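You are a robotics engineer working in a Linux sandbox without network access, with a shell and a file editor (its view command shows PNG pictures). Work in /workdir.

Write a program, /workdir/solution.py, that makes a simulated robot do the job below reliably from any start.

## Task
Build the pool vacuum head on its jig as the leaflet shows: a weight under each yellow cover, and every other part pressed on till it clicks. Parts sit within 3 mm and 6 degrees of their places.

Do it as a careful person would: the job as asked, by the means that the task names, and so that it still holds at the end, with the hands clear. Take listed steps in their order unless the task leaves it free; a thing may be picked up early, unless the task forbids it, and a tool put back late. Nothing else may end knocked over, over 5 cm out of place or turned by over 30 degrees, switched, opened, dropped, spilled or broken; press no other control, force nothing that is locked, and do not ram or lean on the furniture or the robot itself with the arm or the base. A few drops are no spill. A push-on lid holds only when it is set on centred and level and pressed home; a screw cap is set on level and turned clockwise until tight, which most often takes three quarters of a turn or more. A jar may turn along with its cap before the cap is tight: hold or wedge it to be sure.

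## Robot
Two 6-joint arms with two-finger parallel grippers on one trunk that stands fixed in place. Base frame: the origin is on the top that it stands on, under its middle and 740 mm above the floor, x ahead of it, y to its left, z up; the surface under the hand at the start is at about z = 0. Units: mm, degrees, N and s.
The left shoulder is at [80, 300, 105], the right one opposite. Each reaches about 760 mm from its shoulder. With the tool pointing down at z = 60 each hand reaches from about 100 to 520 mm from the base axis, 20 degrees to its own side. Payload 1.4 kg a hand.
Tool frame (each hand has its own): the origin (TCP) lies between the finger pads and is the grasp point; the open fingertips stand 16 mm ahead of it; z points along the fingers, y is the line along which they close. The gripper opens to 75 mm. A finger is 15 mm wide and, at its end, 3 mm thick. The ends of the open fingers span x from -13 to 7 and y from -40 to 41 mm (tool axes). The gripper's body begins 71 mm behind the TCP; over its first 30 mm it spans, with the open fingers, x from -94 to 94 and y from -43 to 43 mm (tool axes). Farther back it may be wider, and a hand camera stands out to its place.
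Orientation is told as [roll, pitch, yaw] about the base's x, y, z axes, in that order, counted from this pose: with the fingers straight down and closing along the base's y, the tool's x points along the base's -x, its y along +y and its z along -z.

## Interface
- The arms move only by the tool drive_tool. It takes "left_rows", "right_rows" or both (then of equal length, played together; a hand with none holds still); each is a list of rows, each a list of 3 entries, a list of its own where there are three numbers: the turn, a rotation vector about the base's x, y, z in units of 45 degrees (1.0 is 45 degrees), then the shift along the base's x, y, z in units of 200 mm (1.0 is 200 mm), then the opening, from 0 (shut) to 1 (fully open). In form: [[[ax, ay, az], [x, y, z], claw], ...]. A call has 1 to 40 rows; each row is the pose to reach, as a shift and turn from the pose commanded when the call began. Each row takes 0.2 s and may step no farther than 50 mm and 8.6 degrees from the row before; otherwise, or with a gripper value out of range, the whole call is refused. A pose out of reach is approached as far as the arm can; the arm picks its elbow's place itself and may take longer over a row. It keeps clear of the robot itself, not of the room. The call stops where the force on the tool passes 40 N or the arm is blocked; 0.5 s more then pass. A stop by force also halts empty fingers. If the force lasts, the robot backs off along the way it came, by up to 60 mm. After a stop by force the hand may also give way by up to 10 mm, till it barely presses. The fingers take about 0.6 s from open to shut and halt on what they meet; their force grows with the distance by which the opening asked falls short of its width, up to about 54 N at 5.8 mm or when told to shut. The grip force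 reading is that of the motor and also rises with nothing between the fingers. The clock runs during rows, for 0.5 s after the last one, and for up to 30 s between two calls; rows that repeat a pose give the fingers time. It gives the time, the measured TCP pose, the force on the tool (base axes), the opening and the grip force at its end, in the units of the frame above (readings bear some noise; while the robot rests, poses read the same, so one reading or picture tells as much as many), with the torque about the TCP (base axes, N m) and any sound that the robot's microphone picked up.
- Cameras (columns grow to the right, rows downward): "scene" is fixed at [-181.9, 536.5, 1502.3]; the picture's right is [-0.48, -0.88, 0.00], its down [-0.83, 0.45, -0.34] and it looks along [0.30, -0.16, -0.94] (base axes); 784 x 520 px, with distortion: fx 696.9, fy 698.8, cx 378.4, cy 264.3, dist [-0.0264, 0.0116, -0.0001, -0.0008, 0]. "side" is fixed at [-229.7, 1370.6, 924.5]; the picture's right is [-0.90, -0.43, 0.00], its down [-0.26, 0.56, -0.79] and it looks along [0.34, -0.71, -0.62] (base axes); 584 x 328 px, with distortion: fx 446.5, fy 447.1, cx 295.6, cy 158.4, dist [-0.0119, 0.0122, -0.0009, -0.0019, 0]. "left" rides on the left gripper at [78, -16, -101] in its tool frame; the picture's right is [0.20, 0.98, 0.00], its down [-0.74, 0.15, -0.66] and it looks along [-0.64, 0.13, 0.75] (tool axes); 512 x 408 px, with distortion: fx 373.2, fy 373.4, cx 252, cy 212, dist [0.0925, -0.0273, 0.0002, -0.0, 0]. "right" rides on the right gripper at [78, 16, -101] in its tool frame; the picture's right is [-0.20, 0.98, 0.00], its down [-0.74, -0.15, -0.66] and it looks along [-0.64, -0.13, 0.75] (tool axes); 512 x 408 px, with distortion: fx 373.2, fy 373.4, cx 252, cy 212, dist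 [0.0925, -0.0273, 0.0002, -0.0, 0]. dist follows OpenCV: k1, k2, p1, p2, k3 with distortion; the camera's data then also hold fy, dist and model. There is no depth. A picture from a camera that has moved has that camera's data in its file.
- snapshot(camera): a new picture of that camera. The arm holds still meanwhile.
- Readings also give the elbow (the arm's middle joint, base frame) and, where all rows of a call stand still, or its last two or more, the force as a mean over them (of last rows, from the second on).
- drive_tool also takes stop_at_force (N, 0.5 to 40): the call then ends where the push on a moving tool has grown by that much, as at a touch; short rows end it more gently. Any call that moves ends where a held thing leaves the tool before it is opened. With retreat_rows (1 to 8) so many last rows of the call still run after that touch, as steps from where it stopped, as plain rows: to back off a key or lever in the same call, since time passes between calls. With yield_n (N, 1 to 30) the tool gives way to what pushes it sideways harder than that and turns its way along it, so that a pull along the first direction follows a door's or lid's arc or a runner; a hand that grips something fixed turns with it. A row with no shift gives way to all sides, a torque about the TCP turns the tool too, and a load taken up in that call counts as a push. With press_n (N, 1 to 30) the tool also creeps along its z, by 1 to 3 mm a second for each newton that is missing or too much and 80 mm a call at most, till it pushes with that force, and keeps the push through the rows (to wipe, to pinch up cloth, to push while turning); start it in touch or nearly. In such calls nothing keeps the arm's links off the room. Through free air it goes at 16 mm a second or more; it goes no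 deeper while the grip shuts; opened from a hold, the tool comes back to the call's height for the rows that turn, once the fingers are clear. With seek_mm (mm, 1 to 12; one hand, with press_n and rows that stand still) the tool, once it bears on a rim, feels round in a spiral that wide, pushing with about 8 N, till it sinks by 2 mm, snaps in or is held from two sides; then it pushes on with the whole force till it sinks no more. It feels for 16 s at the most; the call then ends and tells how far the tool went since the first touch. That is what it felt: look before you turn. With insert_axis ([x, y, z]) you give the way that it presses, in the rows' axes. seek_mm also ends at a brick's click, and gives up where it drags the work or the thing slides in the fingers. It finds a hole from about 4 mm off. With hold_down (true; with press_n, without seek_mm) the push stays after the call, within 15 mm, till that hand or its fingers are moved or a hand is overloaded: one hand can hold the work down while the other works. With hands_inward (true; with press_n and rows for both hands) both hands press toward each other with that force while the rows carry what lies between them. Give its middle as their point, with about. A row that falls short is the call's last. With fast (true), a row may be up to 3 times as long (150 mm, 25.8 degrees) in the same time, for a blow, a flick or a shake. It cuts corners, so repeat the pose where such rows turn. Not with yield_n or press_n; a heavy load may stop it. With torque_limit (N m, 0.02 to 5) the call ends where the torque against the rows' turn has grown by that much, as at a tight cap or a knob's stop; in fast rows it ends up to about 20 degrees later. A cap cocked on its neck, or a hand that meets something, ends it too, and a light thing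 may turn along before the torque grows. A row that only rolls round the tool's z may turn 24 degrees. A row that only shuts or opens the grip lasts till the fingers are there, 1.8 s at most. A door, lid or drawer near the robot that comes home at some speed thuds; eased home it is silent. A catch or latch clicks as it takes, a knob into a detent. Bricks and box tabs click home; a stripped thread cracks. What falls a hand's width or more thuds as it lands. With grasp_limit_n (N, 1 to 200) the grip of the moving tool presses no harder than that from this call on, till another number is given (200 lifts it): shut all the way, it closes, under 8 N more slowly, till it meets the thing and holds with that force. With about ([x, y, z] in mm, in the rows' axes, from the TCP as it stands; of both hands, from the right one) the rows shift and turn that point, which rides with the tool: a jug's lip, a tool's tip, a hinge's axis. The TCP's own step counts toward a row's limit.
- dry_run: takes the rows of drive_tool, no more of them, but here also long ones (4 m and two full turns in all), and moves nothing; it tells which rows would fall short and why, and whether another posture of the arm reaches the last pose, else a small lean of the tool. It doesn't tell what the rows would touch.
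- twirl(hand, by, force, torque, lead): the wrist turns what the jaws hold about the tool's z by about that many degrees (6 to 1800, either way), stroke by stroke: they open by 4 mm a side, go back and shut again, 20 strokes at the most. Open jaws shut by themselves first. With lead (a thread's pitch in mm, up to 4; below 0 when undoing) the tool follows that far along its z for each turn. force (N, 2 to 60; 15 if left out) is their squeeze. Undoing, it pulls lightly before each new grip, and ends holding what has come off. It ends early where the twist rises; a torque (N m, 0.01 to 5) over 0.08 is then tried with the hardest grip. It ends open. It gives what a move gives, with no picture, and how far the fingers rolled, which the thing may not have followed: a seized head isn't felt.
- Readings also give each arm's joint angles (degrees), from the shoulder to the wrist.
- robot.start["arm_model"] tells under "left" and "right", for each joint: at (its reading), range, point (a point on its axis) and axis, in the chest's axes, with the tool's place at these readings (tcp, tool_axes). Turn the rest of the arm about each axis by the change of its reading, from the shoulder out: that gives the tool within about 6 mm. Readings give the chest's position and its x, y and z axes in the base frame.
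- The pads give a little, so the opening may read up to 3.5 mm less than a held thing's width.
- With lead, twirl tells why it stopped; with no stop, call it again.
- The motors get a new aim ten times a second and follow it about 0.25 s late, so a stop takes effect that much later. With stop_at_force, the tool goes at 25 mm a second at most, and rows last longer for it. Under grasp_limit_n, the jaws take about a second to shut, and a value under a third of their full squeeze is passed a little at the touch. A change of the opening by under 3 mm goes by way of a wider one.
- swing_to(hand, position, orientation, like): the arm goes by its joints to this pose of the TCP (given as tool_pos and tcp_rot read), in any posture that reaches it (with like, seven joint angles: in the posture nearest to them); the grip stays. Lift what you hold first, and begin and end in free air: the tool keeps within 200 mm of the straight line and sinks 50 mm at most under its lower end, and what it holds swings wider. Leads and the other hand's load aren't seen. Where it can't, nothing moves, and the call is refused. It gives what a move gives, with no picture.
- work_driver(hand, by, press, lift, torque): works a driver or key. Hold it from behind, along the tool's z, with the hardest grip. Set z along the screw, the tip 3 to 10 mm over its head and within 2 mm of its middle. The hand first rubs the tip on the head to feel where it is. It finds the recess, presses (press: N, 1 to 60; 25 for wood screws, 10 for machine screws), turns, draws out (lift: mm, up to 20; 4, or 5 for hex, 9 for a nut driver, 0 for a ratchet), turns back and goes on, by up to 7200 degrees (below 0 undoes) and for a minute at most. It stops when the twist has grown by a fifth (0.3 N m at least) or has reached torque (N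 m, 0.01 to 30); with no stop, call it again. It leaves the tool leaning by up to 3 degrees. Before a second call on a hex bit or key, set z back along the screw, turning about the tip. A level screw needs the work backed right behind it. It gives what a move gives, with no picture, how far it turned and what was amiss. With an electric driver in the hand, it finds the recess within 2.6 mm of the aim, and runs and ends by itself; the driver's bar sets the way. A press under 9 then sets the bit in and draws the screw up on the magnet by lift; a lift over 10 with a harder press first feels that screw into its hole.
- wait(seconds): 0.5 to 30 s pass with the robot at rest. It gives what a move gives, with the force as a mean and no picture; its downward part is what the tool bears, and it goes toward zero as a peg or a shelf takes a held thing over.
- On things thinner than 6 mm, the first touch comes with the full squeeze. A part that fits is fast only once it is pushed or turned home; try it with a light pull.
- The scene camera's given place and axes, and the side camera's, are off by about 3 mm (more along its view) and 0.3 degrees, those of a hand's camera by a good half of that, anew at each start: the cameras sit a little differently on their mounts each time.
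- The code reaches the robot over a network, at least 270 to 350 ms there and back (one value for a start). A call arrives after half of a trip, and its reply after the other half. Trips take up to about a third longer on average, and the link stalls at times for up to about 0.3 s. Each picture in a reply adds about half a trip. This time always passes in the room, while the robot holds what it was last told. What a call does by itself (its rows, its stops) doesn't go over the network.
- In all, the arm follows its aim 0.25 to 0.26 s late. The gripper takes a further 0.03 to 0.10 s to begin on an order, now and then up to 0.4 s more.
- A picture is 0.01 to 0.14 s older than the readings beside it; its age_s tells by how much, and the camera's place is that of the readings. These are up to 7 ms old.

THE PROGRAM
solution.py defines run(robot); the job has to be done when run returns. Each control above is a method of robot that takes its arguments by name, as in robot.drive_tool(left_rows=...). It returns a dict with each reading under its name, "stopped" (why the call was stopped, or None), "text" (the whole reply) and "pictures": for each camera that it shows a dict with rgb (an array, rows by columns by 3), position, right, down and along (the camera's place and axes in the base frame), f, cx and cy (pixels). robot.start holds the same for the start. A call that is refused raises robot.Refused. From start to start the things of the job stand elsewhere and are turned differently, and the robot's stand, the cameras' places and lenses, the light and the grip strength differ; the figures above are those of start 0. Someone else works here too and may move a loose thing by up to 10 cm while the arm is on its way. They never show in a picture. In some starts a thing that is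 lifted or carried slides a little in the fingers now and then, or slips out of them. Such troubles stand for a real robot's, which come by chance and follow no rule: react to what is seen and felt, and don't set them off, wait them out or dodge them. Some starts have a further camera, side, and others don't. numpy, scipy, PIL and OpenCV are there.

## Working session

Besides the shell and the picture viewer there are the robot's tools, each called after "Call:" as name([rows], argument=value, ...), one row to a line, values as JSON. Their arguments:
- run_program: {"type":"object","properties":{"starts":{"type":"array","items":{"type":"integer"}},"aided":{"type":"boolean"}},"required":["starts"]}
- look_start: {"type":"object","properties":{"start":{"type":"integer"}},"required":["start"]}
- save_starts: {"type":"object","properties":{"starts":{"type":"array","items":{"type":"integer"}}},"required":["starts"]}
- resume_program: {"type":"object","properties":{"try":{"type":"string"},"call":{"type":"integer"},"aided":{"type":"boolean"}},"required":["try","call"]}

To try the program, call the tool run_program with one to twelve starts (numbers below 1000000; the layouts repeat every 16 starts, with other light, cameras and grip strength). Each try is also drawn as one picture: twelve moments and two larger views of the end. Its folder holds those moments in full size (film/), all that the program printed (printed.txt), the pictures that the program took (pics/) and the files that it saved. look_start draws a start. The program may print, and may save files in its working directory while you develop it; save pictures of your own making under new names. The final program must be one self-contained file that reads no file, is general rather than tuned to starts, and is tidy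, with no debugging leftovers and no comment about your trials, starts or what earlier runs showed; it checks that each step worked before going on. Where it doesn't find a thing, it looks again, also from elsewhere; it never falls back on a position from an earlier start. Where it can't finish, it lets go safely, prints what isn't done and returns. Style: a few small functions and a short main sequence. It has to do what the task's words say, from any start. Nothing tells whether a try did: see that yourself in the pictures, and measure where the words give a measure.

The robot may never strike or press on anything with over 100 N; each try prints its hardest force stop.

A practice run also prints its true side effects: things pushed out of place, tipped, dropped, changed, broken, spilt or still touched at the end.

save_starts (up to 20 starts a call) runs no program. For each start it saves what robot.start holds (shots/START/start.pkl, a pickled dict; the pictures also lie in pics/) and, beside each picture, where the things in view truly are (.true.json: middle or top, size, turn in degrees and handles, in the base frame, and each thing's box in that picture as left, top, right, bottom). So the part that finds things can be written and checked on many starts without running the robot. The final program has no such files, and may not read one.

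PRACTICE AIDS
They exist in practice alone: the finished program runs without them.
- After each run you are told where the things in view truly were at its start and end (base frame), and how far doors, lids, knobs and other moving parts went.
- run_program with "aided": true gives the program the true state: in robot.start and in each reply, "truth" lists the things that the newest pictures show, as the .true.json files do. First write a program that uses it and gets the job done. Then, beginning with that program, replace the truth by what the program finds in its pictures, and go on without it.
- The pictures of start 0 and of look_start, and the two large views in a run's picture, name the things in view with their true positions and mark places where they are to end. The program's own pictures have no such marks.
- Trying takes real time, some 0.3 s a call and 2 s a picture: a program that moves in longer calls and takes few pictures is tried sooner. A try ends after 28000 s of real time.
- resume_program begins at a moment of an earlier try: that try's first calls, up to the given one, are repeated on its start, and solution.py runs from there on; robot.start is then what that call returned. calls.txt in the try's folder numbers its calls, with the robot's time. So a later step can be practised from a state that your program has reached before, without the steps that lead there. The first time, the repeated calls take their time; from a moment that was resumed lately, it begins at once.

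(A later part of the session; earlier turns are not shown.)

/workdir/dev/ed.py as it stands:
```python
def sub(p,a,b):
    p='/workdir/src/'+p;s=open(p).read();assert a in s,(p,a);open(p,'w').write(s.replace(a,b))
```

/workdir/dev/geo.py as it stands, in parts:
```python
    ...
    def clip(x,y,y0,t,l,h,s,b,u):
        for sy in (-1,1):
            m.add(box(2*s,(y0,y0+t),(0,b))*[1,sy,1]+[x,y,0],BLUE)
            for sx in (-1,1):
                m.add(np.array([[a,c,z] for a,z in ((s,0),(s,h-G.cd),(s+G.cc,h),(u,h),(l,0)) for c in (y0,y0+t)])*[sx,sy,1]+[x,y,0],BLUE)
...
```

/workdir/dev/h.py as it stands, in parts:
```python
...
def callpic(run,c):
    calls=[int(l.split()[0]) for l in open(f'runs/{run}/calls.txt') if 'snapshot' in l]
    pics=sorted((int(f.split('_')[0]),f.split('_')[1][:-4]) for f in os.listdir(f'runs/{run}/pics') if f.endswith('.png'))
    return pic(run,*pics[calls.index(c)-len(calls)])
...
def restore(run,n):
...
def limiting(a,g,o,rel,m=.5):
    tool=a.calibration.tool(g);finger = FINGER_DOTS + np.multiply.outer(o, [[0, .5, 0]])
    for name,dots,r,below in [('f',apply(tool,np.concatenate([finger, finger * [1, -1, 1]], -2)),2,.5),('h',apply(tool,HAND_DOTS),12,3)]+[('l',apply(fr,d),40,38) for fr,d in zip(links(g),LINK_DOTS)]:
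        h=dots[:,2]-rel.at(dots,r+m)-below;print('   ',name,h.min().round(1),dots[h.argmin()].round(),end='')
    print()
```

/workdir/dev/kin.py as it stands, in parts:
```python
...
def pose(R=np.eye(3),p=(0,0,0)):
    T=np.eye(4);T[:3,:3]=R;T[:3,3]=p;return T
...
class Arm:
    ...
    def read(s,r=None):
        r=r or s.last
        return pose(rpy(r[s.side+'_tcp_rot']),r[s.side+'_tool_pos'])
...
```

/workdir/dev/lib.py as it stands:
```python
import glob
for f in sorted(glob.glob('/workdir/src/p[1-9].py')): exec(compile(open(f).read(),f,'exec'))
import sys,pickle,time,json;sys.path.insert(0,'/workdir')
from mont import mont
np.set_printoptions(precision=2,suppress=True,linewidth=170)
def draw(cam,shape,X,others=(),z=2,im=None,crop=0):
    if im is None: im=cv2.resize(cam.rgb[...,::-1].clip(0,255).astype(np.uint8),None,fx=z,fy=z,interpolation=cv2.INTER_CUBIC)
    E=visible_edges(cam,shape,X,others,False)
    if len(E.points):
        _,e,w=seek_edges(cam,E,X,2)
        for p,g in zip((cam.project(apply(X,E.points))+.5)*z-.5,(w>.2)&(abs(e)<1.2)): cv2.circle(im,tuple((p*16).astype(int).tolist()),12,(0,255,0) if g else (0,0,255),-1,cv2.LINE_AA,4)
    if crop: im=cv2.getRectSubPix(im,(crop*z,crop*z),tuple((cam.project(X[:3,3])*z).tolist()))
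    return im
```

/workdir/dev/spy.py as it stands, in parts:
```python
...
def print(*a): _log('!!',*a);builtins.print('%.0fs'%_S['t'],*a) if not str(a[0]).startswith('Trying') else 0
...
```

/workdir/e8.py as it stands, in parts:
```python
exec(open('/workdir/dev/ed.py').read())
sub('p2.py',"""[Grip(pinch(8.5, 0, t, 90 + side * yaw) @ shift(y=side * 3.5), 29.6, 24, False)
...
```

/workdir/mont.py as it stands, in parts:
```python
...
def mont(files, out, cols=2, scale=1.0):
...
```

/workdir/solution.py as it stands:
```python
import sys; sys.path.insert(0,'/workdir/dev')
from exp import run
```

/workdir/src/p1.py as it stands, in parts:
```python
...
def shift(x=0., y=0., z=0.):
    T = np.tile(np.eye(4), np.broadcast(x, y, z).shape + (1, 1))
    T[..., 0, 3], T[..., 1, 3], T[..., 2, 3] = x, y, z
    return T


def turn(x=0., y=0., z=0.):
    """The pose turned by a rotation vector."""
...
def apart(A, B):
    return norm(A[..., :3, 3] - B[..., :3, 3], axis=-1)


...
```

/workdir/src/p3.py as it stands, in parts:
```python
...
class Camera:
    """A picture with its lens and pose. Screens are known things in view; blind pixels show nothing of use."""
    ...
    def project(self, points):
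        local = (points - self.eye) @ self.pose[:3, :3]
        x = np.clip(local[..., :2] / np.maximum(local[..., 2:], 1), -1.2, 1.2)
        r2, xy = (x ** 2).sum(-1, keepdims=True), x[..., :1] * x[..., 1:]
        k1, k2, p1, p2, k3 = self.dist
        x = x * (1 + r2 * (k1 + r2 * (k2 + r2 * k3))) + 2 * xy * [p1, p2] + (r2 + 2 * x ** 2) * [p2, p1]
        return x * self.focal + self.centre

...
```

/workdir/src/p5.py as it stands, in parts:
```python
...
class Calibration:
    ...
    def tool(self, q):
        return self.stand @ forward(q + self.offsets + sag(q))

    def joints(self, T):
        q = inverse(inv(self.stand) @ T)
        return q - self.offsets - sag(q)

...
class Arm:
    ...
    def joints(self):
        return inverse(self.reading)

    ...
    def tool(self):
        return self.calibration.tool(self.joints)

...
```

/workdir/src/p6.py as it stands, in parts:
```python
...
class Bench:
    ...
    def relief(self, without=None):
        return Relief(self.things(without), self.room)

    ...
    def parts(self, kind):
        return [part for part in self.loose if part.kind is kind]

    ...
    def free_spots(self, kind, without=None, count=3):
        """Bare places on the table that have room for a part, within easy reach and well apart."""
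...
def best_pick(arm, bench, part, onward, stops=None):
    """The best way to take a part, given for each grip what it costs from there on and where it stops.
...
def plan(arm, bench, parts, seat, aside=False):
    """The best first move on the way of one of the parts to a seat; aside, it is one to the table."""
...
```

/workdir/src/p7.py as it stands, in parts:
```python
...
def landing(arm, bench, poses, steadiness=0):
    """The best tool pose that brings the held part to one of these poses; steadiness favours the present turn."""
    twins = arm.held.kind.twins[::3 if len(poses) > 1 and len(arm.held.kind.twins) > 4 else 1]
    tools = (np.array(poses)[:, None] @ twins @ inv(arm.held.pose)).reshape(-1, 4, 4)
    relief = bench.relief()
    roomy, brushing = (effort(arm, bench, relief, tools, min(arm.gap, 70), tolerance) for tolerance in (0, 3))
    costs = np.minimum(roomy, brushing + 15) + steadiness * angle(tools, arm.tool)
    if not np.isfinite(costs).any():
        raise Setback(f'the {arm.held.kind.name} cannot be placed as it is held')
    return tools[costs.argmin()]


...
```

View /workdir/v/a.png

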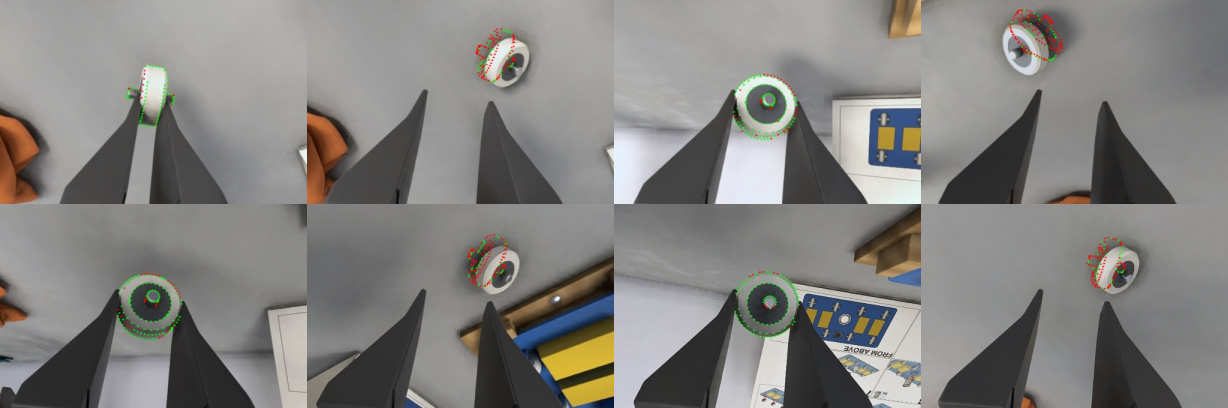

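```bash
cd /workdir; cat > t68.py <<'E'
exec(open('dev/h.py').read())
ims=[]
for run in ('029_start58','029_start50','029_start57','029_start59','028_start62','028_start54'):
    a,b=restore(run,600);c=Camera(callpic(run,3));im=c.rgb[...,::-1].clip(0,255).astype(np.uint8).copy()
    b.loose=[]
    places = (BASE @ turn(z=np.arange(-55, 95, 3))[:, None] @ shift(np.arange(230, 440, 15), 0, -BASE[2, 3])).reshape(-1, 4, 4)
    for p in c.project(places[:,:3,3]).astype(int): im[p[1],p[0]]=(0,0,255)
    for s in b.free_spots(WHEEL): cv2.circle(im,tuple(c.project(s[:3,3]).astype(int).tolist()),5,(0,255,0),1)
    ims.append(im[60:460,100:700])
mont(ims,'v/a.png',3,.8)
E
python t68.py
```

```text
(no output)
```

View /workdir/v/a.png

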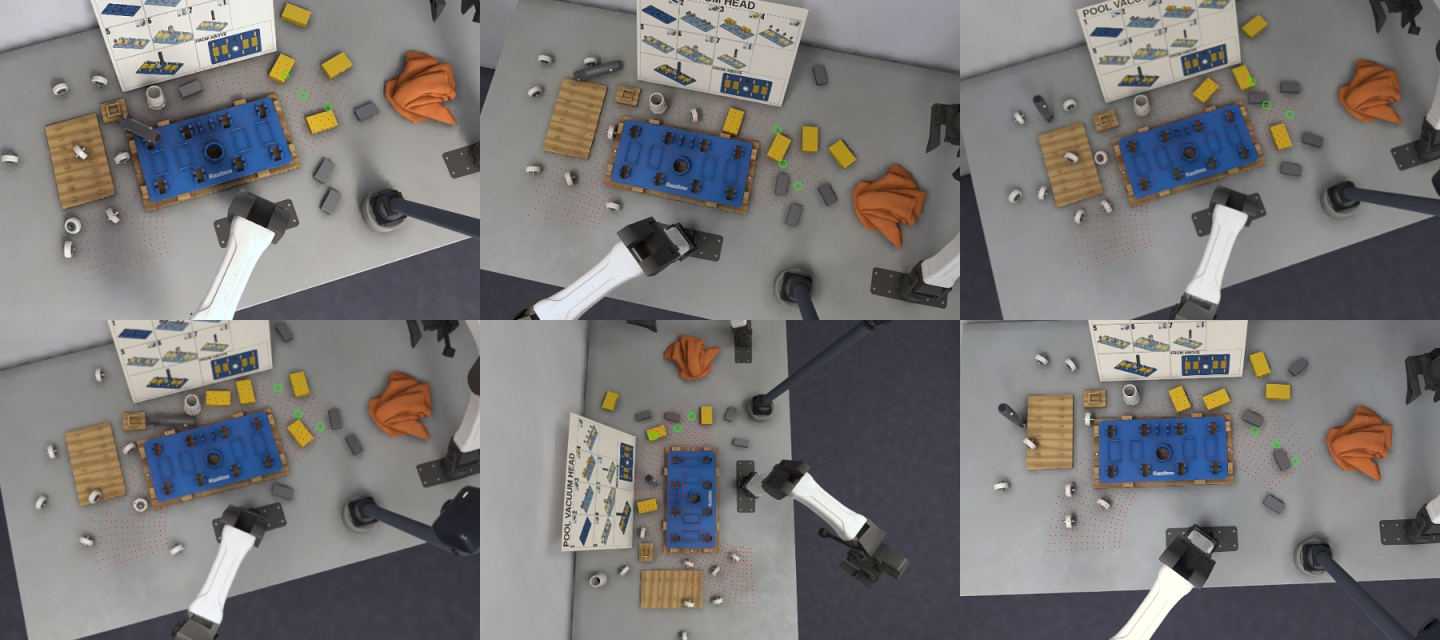

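```bash
cd /workdir; sed -n 2,16p runs/029_start99/out.txt | cut -c1-200; sed -n 22,45p runs/029_start99/calls.txt | tr '\n' ';'; cat > t69.py <<'E'
exec(open('dev/h.py').read())
for run,n in (('028_start83',25),('028_start83',43)):
  a,b=restore(run,n)
  w=max(b.parts(WHEEL),key=lambda p:apart(p.pose,BASE));print(w.pose.round(2))
a,b=restore('028_start83',25);w=max(b.parts(WHEEL),key=lambda p:apart(p.pose,BASE));X=w.pose
m0=plan(a,b,[w],b.plate@shift(*WHEEL.seats[-1]),aside=True)
for t,(x,y) in ((120,(536,779)),(180,(526,798)),(246,(515,818)),(300,(505,835)),(363,(494,853)),(436,(482,874))):
    w.pose=shift(x-X[0,3],y-X[1,3])@X;m=best_pick(a,b,w,m0.onward,m0.stops);q=a.calibration.joints(m.tool)
    print(t,'cost %.0f'%m.cost,m.grip.width,m.skew.round(),q.round(),m.tool[2,:3].round(2),end='');limiting(a,q,m.width+8,b.relief(w),0)
E
python t69.py
```

```text
cal 0.72 0.75 0.66 0.71 0.71 0.75 0.73 0.72 [-10.58  -5.73   0.75  -0.17  -0.38  -0.17] [ 0.   -0.31 -0.03 -3.1   2.27  1.72]
   found whe [541 766  15] 0.85;
  #23 m_han 0.59/12 [-2.5  0.  -0.3] [-1.8  0.  -2.4]
   inspected handle [500. 695.  14.] q [-48.  25.  87.  31.  74. 103.]
96s cpu 67 call 23 survey [0, 0, 0, 0, 0] seated 0
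 plan wheel at [541. 766.  15.] like 0.85 cost 88 w 38 skew [0. 0. 0.] q [-42.  55.  65.   3. 105.  38.] stop (array([ 80., 589.,  19.]), array([0., 0., 1.]))
  look x2 moved 1.5 0.1
  #26 m_whe 0.91/4 [-8.1  6.5 -1.9] [ 0.4  0.8 -3.1]
   inspected wheel [533. 773.  13.] q [-46.  48.  58.  36.  87. 107.]
  #30 m_whe 0.63/5 [-2.3 -0.2  1.7] [ 0.3 -0.3  0.4]
 picked wheel at [531. 772.  14.] like 0.85 cost 91 w 38 skew [0. 0. 0.] q [-40.  61.  50.  19. 120.  44.] stop (array([ 80., 589.,  19.]), array([0., 0., 1.])) gap 37.3
  #38 held (0.17 0.31) 0.31/28 [-1.  -1.  -3.7] [ 0.6 26.9  3.4]
 put down lags 1.1 0.9 0.9 1.9 0.5 0.6
170s cpu 98 call 48 survey [0, 0, 0, 0, 0] seated 0
 plan wheel at [531. 561.  15.] like 0.65 cost 40 w 38 skew [ 0. -0.  0.] q [-36.  43.  74.  33.  72.  12.] stop (array([ 67., 680.,  19.]), array([0., 0., 1.]))
22 96.1 s drive_tool;23 96.5 s snapshot;24 124.6 s drive_tool;25 125.0 s snapshot;26 125.6 s snapshot;27 134.0 s drive_tool;28 135.3 s drive_tool;29 136.4 s drive_tool;30 136.8 s snapshot;31 138.6 s drive_tool;32 139.7 s drive_tool;33 141.1 s drive_tool;34 142.2 s drive_tool;35 143.7 s drive_tool;36 145.4 s drive_tool;37 150.4 s drive_tool;38 150.8 s snapshot;39 156.0 s drive_tool;40 157.7 s drive_tool;41 158.8 s drive_tool;42 159.8 s drive_tool;43 161.0 s drive_tool;44 162.1 s drive_tool;45 164.2 s drive_tool;[[  0.83  -0.24   0.51 536.39]
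 [  0.56   0.43  -0.71 778.73]
 [ -0.04   0.87   0.49  12.23]
 [  0.     0.     0.     1.  ]]
[[  0.74  -0.33   0.58 513.37]
 [  0.67   0.37  -0.64 821.09]
 [  0.     0.87   0.5   14.66]
 [  0.     0.     0.     1.  ]]
120 cost 91 38 [0. 0. 0.] [-39.  67.  38.  28. 118.  42.] [-0.77 -0.28 -0.57]    f -2.7 [513. 780.  -2.]    h 0.3 [543. 617.   3.]    l 79.6 [175. 395. 159.]    l 152.4 [458. 628. 200.]    l 82.0 [500. 662. 149.]
180 cost 95 38 [0. 0. 0.] [-42.  70.  34.  29. 116.  40.] [-0.77 -0.28 -0.57]    f -2.7 [503. 799.  -2.]    h 0.3 [533. 636.   3.]    l 74.6 [173. 400. 154.]    l 151.9 [449. 645. 199.]    l 82.2 [490. 681. 149.]
246 cost inf 14 [0. 0. 0.] [-34.  82.  17.  87. 149.  -1.] [ 0.04  0.87 -0.49]    f -24.5 [365. 698. -15.]    h -43.0 [484. 688. -12.]    l 44.6 [191. 389. 124.]    l 94.1 [501. 600. 161.]    l 20.5 [495. 595.  87.]
300 cost inf 14 [0. 0. 0.] [-36.  82.  17.  84. 149.  -4.] [ 0.04  0.87 -0.49]    f -24.4 [360. 712. -15.]    h -43.7 [479. 702. -12.]    l 44.6 [189. 393. 124.]    l 101.2 [492. 612. 161.]    l 27.3 [489. 609.  87.]
363 cost inf 14 [0. 0. 0.] [-37.  82.  17.  81. 149.  -8.] [ 0.04  0.87 -0.49]    f -24.2 [354. 727. -15.]    h -43.5 [473. 717. -12.]    l 44.7 [186. 396. 124.]    l 106.3 [363. 532. 186.]    l 40.2 [483. 624.  87.]
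436 cost inf 14 [0. 0. 0.] [-39.  82.  17.  77. 149. -12.] [ 0.04  0.87 -0.49]    f -24.0 [346. 744. -14.]    h -37.6 [450. 723. -11.]    l 44.7 [183. 401. 124.]    l 106.2 [355. 542. 185.]    l 40.3 [476. 641.  87.]
```

```bash
cd /workdir; cat > e.py <<'E'
exec(open('/workdir/dev/ed.py').read())
sub('p7.py','''    tools = (np.array(poses)[:, None] @ twins @ inv(arm.held.pose)).reshape(-1, 4, 4)''','''    tools = (np.reshape(poses, (-1, 1, 4, 4)) @ twins @ inv(arm.held.pose)).reshape(-1, 4, 4)''')
E
python e.py; cat > merge.sh <<'E'
cat src/p[1-7].py > solution.py
E
sh merge.sh; wc solution.py; awk 'length>130' solution.py | wc -l; awk 'length>140' solution.py | wc -l;  python -m pyflakes solution.py 2>&1 | head; python - <<'E'
import ast,re
s=open('/workdir/solution.py').read();t=ast.parse(s)
names=set()
for n in ast.walk(t):
    if isinstance(n,(ast.FunctionDef,ast.ClassDef)): names.add(n.name)
    if isinstance(n,ast.Name) and isinstance(n.ctx,ast.Store): names.add(n.id)
    if isinstance(n,ast.alias): names.add(n.asname or n.name)
    if isinstance(n,ast.arg): names.add(n.arg)
print([n for n in names if len(re.findall(r'\b'+re.escape(n)+r'\b',s))<2])
print(sorted(((n.end_lineno-n.lineno+1,n.name) for n in ast.walk(t) if isinstance(n,ast.FunctionDef)),reverse=True)[:12])
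E
awk 'length>135 {print FILENAME":"FNR": "$0}' src/p*.py
```

```text
 1574 10257 78777 solution.py
30
6
python3.13: No module named pyflakes
['run']
[(26, 'next_move'), (22, 'measure'), (21, 'fit'), (20, 'visible_edges'), (20, 'pick'), (20, 'effort'), (19, 'travel'), (18, 'sight_held'), (18, 'close_in'), (18, 'calibrate'), (17, 'seek_edges'), (17, 'search')]
src/p2.py:60:     between_buttons = [Grip(pinch(0, 38, t, h), 28, abs(t - 15) / 5 + abs(h - 90) / 5) for t in (10, 15, 20) for h in (65, 78, 90, 102, 115)]
src/p2.py:79:              block_grips(70, 42, 18) + [Grip(pinch(0, 0, t), 42, 10, False) for t in (*range(-180, -59, 15), *range(60, 180, 15))], 5, steady=3)
src/p2.py:80: WHEEL = Kind('wheel', Shape((WHITE, both_sides((19.2, 5), (17.2, 7))), (DARK, both_sides((12, 7.1))), (METAL, both_sides((3.5, 14.7), facets=16))),
src/p2.py:89: HANDLE = Kind('handle', Shape((DARK, lathe((13.7, -34.2), (14.7, -32.6), (14.7, 62.3), (13, 66.3))), (BLACK, lathe((10.6, 60), (10.6, 66.5))),
src/p5.py:71:         moment = sum(mass * ((link @ [*at, 1])[..., :3] - frame[..., :3, 3]) for link, (mass, at) in zip(frames[joint:], MASSES[joint:]))
src/p5.py:118: ROBOT = Shape((BLACK, lathe((60, 0), (60, 60), (40, 150))), (BLACK, lathe((35, 0), (35, 700))), (BLACK, box((-20, 480), (-400, -245), (0, 450))),
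src/p5.py:192:             marks = rows[count - 1] - np.r_[np.linspace(rows[count - 1], 0, int(rows[count - 1]) + 2)[1:-1], .2].clip(0, rows[count - 1])
src/p6.py:130:                         + sum(12 * np.exp(-(norm((T - bad)[:, :2, 3], axis=1) / 20) ** 2 - (angle(T, bad) / 15) ** 2) for bad in bench.shunned))
src/p6.py:222:         eased = {other: cost_without(other) for other in sorted(bench.loose, key=distance) if other not in parts and distance(other) < 220}
src/p6.py:258:     pitch, roll, spin, farther = np.array(list(product(range(-60, 31, 10), range(-40, 41, 10), range(-110, 111, 20), (1, 1.2, 1.5, 1.9)))).T
src/p7.py:56:         fits = [fit(camera, kind.shape, X, belief_along(ORIGIN, X, *spreads), bench.around(X, part), (12, 8, 5, 3, 2)) for X in guesses]
src/p7.py:65:         found = best_fit([Y @ turn(z=roll) for Y in guesses for roll in ((0, -35, 35) if kind is HANDLE else (0,))], 10, 10, 3, 4, 4, 10)
src/p7.py:200:     return next((opening for margin in (2, 0) for opening in openings[:3] if arm.clearance(q, opening, relief, margin) > 0), openings[3])
```

```bash
cd /workdir; cp -r src src_bak6; awk 'length>128 {print FILENAME":"FNR": "$0}' src/p*.py
```

```text
src/p1.py:188:     return Shape((BLUE, slab, *holes), (BLUE, *[p + [*RING, 0] for p in ring]), *rims, *forks, *clips(*YOKE, 12, 22.2, 4.6, 8.6, 14.7))
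src/p2.py:52:     sides = [Grip(turn(y=fine) @ pinch(0, 15.5 - deeper, 0), 14, -deeper, not deeper) for fine in (0, 1.3, 2.7) for deeper in (0, 3.5)]
src/p2.py:60:     between_buttons = [Grip(pinch(0, 38, t, h), 28, abs(t - 15) / 5 + abs(h - 90) / 5) for t in (10, 15, 20) for h in (65, 78, 90, 102, 115)]
src/p2.py:79:              block_grips(70, 42, 18) + [Grip(pinch(0, 0, t), 42, 10, False) for t in (*range(-180, -59, 15), *range(60, 180, 15))], 5, steady=3)
src/p2.py:80: WHEEL = Kind('wheel', Shape((WHITE, both_sides((19.2, 5), (17.2, 7))), (DARK, both_sides((12, 7.1))), (METAL, both_sides((3.5, 14.7), facets=16))),
src/p2.py:89: HANDLE = Kind('handle', Shape((DARK, lathe((13.7, -34.2), (14.7, -32.6), (14.7, 62.3), (13, 66.3))), (BLACK, lathe((10.6, 60), (10.6, 66.5))),
src/p2.py:93:               [(ORIGIN, range(0, 180, 30)), (turn(y=90), range(0, 360, 10)), (turn(y=65), range(0, 360, 10))], handle_grips(), 22,
src/p2.py:120:                 points = np.stack(np.meshgrid(range(x0, x1), range(y0, y1), [0], indexing='ij'), -1) * self.STEP + [*self.CORNER, 0]
src/p2.py:136:             self.widened[radius] = cv2.dilate(square, cv2.getStructuringElement(cv2.MORPH_CROSS, (3, 3)), iterations=round(.6 * cells))
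src/p3.py:76:     good = (depth.min(0) > distance - slack) & ((abs(depth - distance) < slack) & (which == 0)).any(0) & (norm(step, axis=1) > 15)
src/p4.py:67:     rgb = camera.colours(camera.project(camera.eye + lines), cv2.GaussianBlur(camera.rgb, (0, 0), blur) if blur > .5 else camera.rgb)
src/p4.py:126:     differences, seen = change(before, camera, apply(part.pose, np.r_[part.kind.shape.points, part.kind.shape.points / 2])[None])
src/p4.py:136:     level = usual + cv2.GaussianBlur((light - usual).clip(-.3, .3) * grey, (0, 0), 14) / (cv2.GaussianBlur(grey, (0, 0), 14) + .05)
src/p4.py:140:                                          (-contrast, 2, .09, [WEIGHT]), (-contrast, 2.5, .2, [HANDLE]), (novelty, 3, .1, KINDS)):
src/p4.py:169:     outline = ((abs(inner) < [90, 180, 1]).all(2) & (norm(inner[:, :, None, :2] - np.array([*WINDOWS, RING]), axis=3).min(2) > 12))
src/p5.py:71:         moment = sum(mass * ((link @ [*at, 1])[..., :3] - frame[..., :3, 3]) for link, (mass, at) in zip(frames[joint:], MASSES[joint:]))
src/p5.py:117: LINK_DOTS = np.linspace([0, 0, 140], [0, 0, 264], 3), np.linspace([40, 0, 60], [245, 0, 60], 5), np.array([[0, 0, -40], [0, 0, -74]])
src/p5.py:118: ROBOT = Shape((BLACK, lathe((60, 0), (60, 60), (40, 150))), (BLACK, lathe((35, 0), (35, 700))), (BLACK, box((-20, 480), (-400, -245), (0, 450))),
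src/p5.py:125:     return Shape(*[(BLACK, (np.r_[a, b] + [0, gap / 2, 0]) * [1, side, 1]) for side in (1, -1) for a, b in zip(FINGER, FINGER[1:])])
src/p5.py:192:             marks = rows[count - 1] - np.r_[np.linspace(rows[count - 1], 0, int(rows[count - 1]) + 2)[1:-1], .2].clip(0, rows[count - 1])
src/p6.py:10:         *boards, self.leaflet = [(shape, find_flat(camera, shape, plate @ shift(*usual, -PLATE_TOP))) for shape, usual in BESIDE_JIG]
src/p6.py:55:             if part.kind is WEIGHT and (tints(camera.colours(camera.project(top[None])))[1] < -.5)[0, camera.shows(top)].sum() > 2:
src/p6.py:75:         places = (BASE @ turn(z=np.arange(-55, 95, 3))[:, None] @ shift(np.arange(230, 440, 15), 0, -BASE[2, 3])).reshape(-1, 4, 4)
src/p6.py:107:             tight = tight[arm.clearance(q[tight], np.minimum(widths[tight] + slack, 75), relief, margin) < min(margin, 0) - tolerance]
src/p6.py:128:                         + abs(q[:, 5]) / 100 + np.exp((46 - q[:, 2]) / 7) + 6 * np.exp(-leeway(q) / 10) + 4 * np.exp(-leeway(over) / 4)
src/p6.py:130:                         + sum(12 * np.exp(-(norm((T - bad)[:, :2, 3], axis=1) / 20) ** 2 - (angle(T, bad) / 15) ** 2) for bad in bench.shunned))
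src/p6.py:222:         eased = {other: cost_without(other) for other in sorted(bench.loose, key=distance) if other not in parts and distance(other) < 220}
src/p6.py:240:     ways += [[start, a, np.r_[a[0], bent], np.r_[b[0], bent], b, goal] for a, b in product(*ends) for bent in (a[1:], b[1:], TUCKED)]
src/p6.py:258:     pitch, roll, spin, farther = np.array(list(product(range(-60, 31, 10), range(-40, 41, 10), range(-110, 111, 20), (1, 1.2, 1.5, 1.9)))).T
src/p7.py:56:         fits = [fit(camera, kind.shape, X, belief_along(ORIGIN, X, *spreads), bench.around(X, part), (12, 8, 5, 3, 2)) for X in guesses]
src/p7.py:64:         guesses = [part.pose] + [Y for _, Y in search(camera, kind, part.pose[:3, 3], 18 + kind.shape.radius / 2, bench.ground)[:3]]
src/p7.py:65:         found = best_fit([Y @ turn(z=roll) for Y in guesses for roll in ((0, -35, 35) if kind is HANDLE else (0,))], 10, 10, 3, 4, 4, 10)
src/p7.py:159:     return fit(camera, PLATE, bench.plate, belief(4, 4, 3, 1, 1, 1.5), [(kind.shape, X), *bench.around(X)[1:]], (12, 8, 5, 3, 2))
src/p7.py:171:     """If fewer catches were heard to take than parts are fitted, those that two looks show out of their seats count as loose."""
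src/p7.py:200:     return next((opening for margin in (2, 0) for opening in openings[:3] if arm.clearance(q, opening, relief, margin) > 0), openings[3])
src/p7.py:218:     """Brings the fingertips just over a part and looks, till it is where it was thought to be; gives the move as it turns out."""
src/p7.py:414:     print('Not fitted: ' + ', '.join(f'{count} x {name}' for name, count in left.items()) if left else 'The vacuum head is built.')
```

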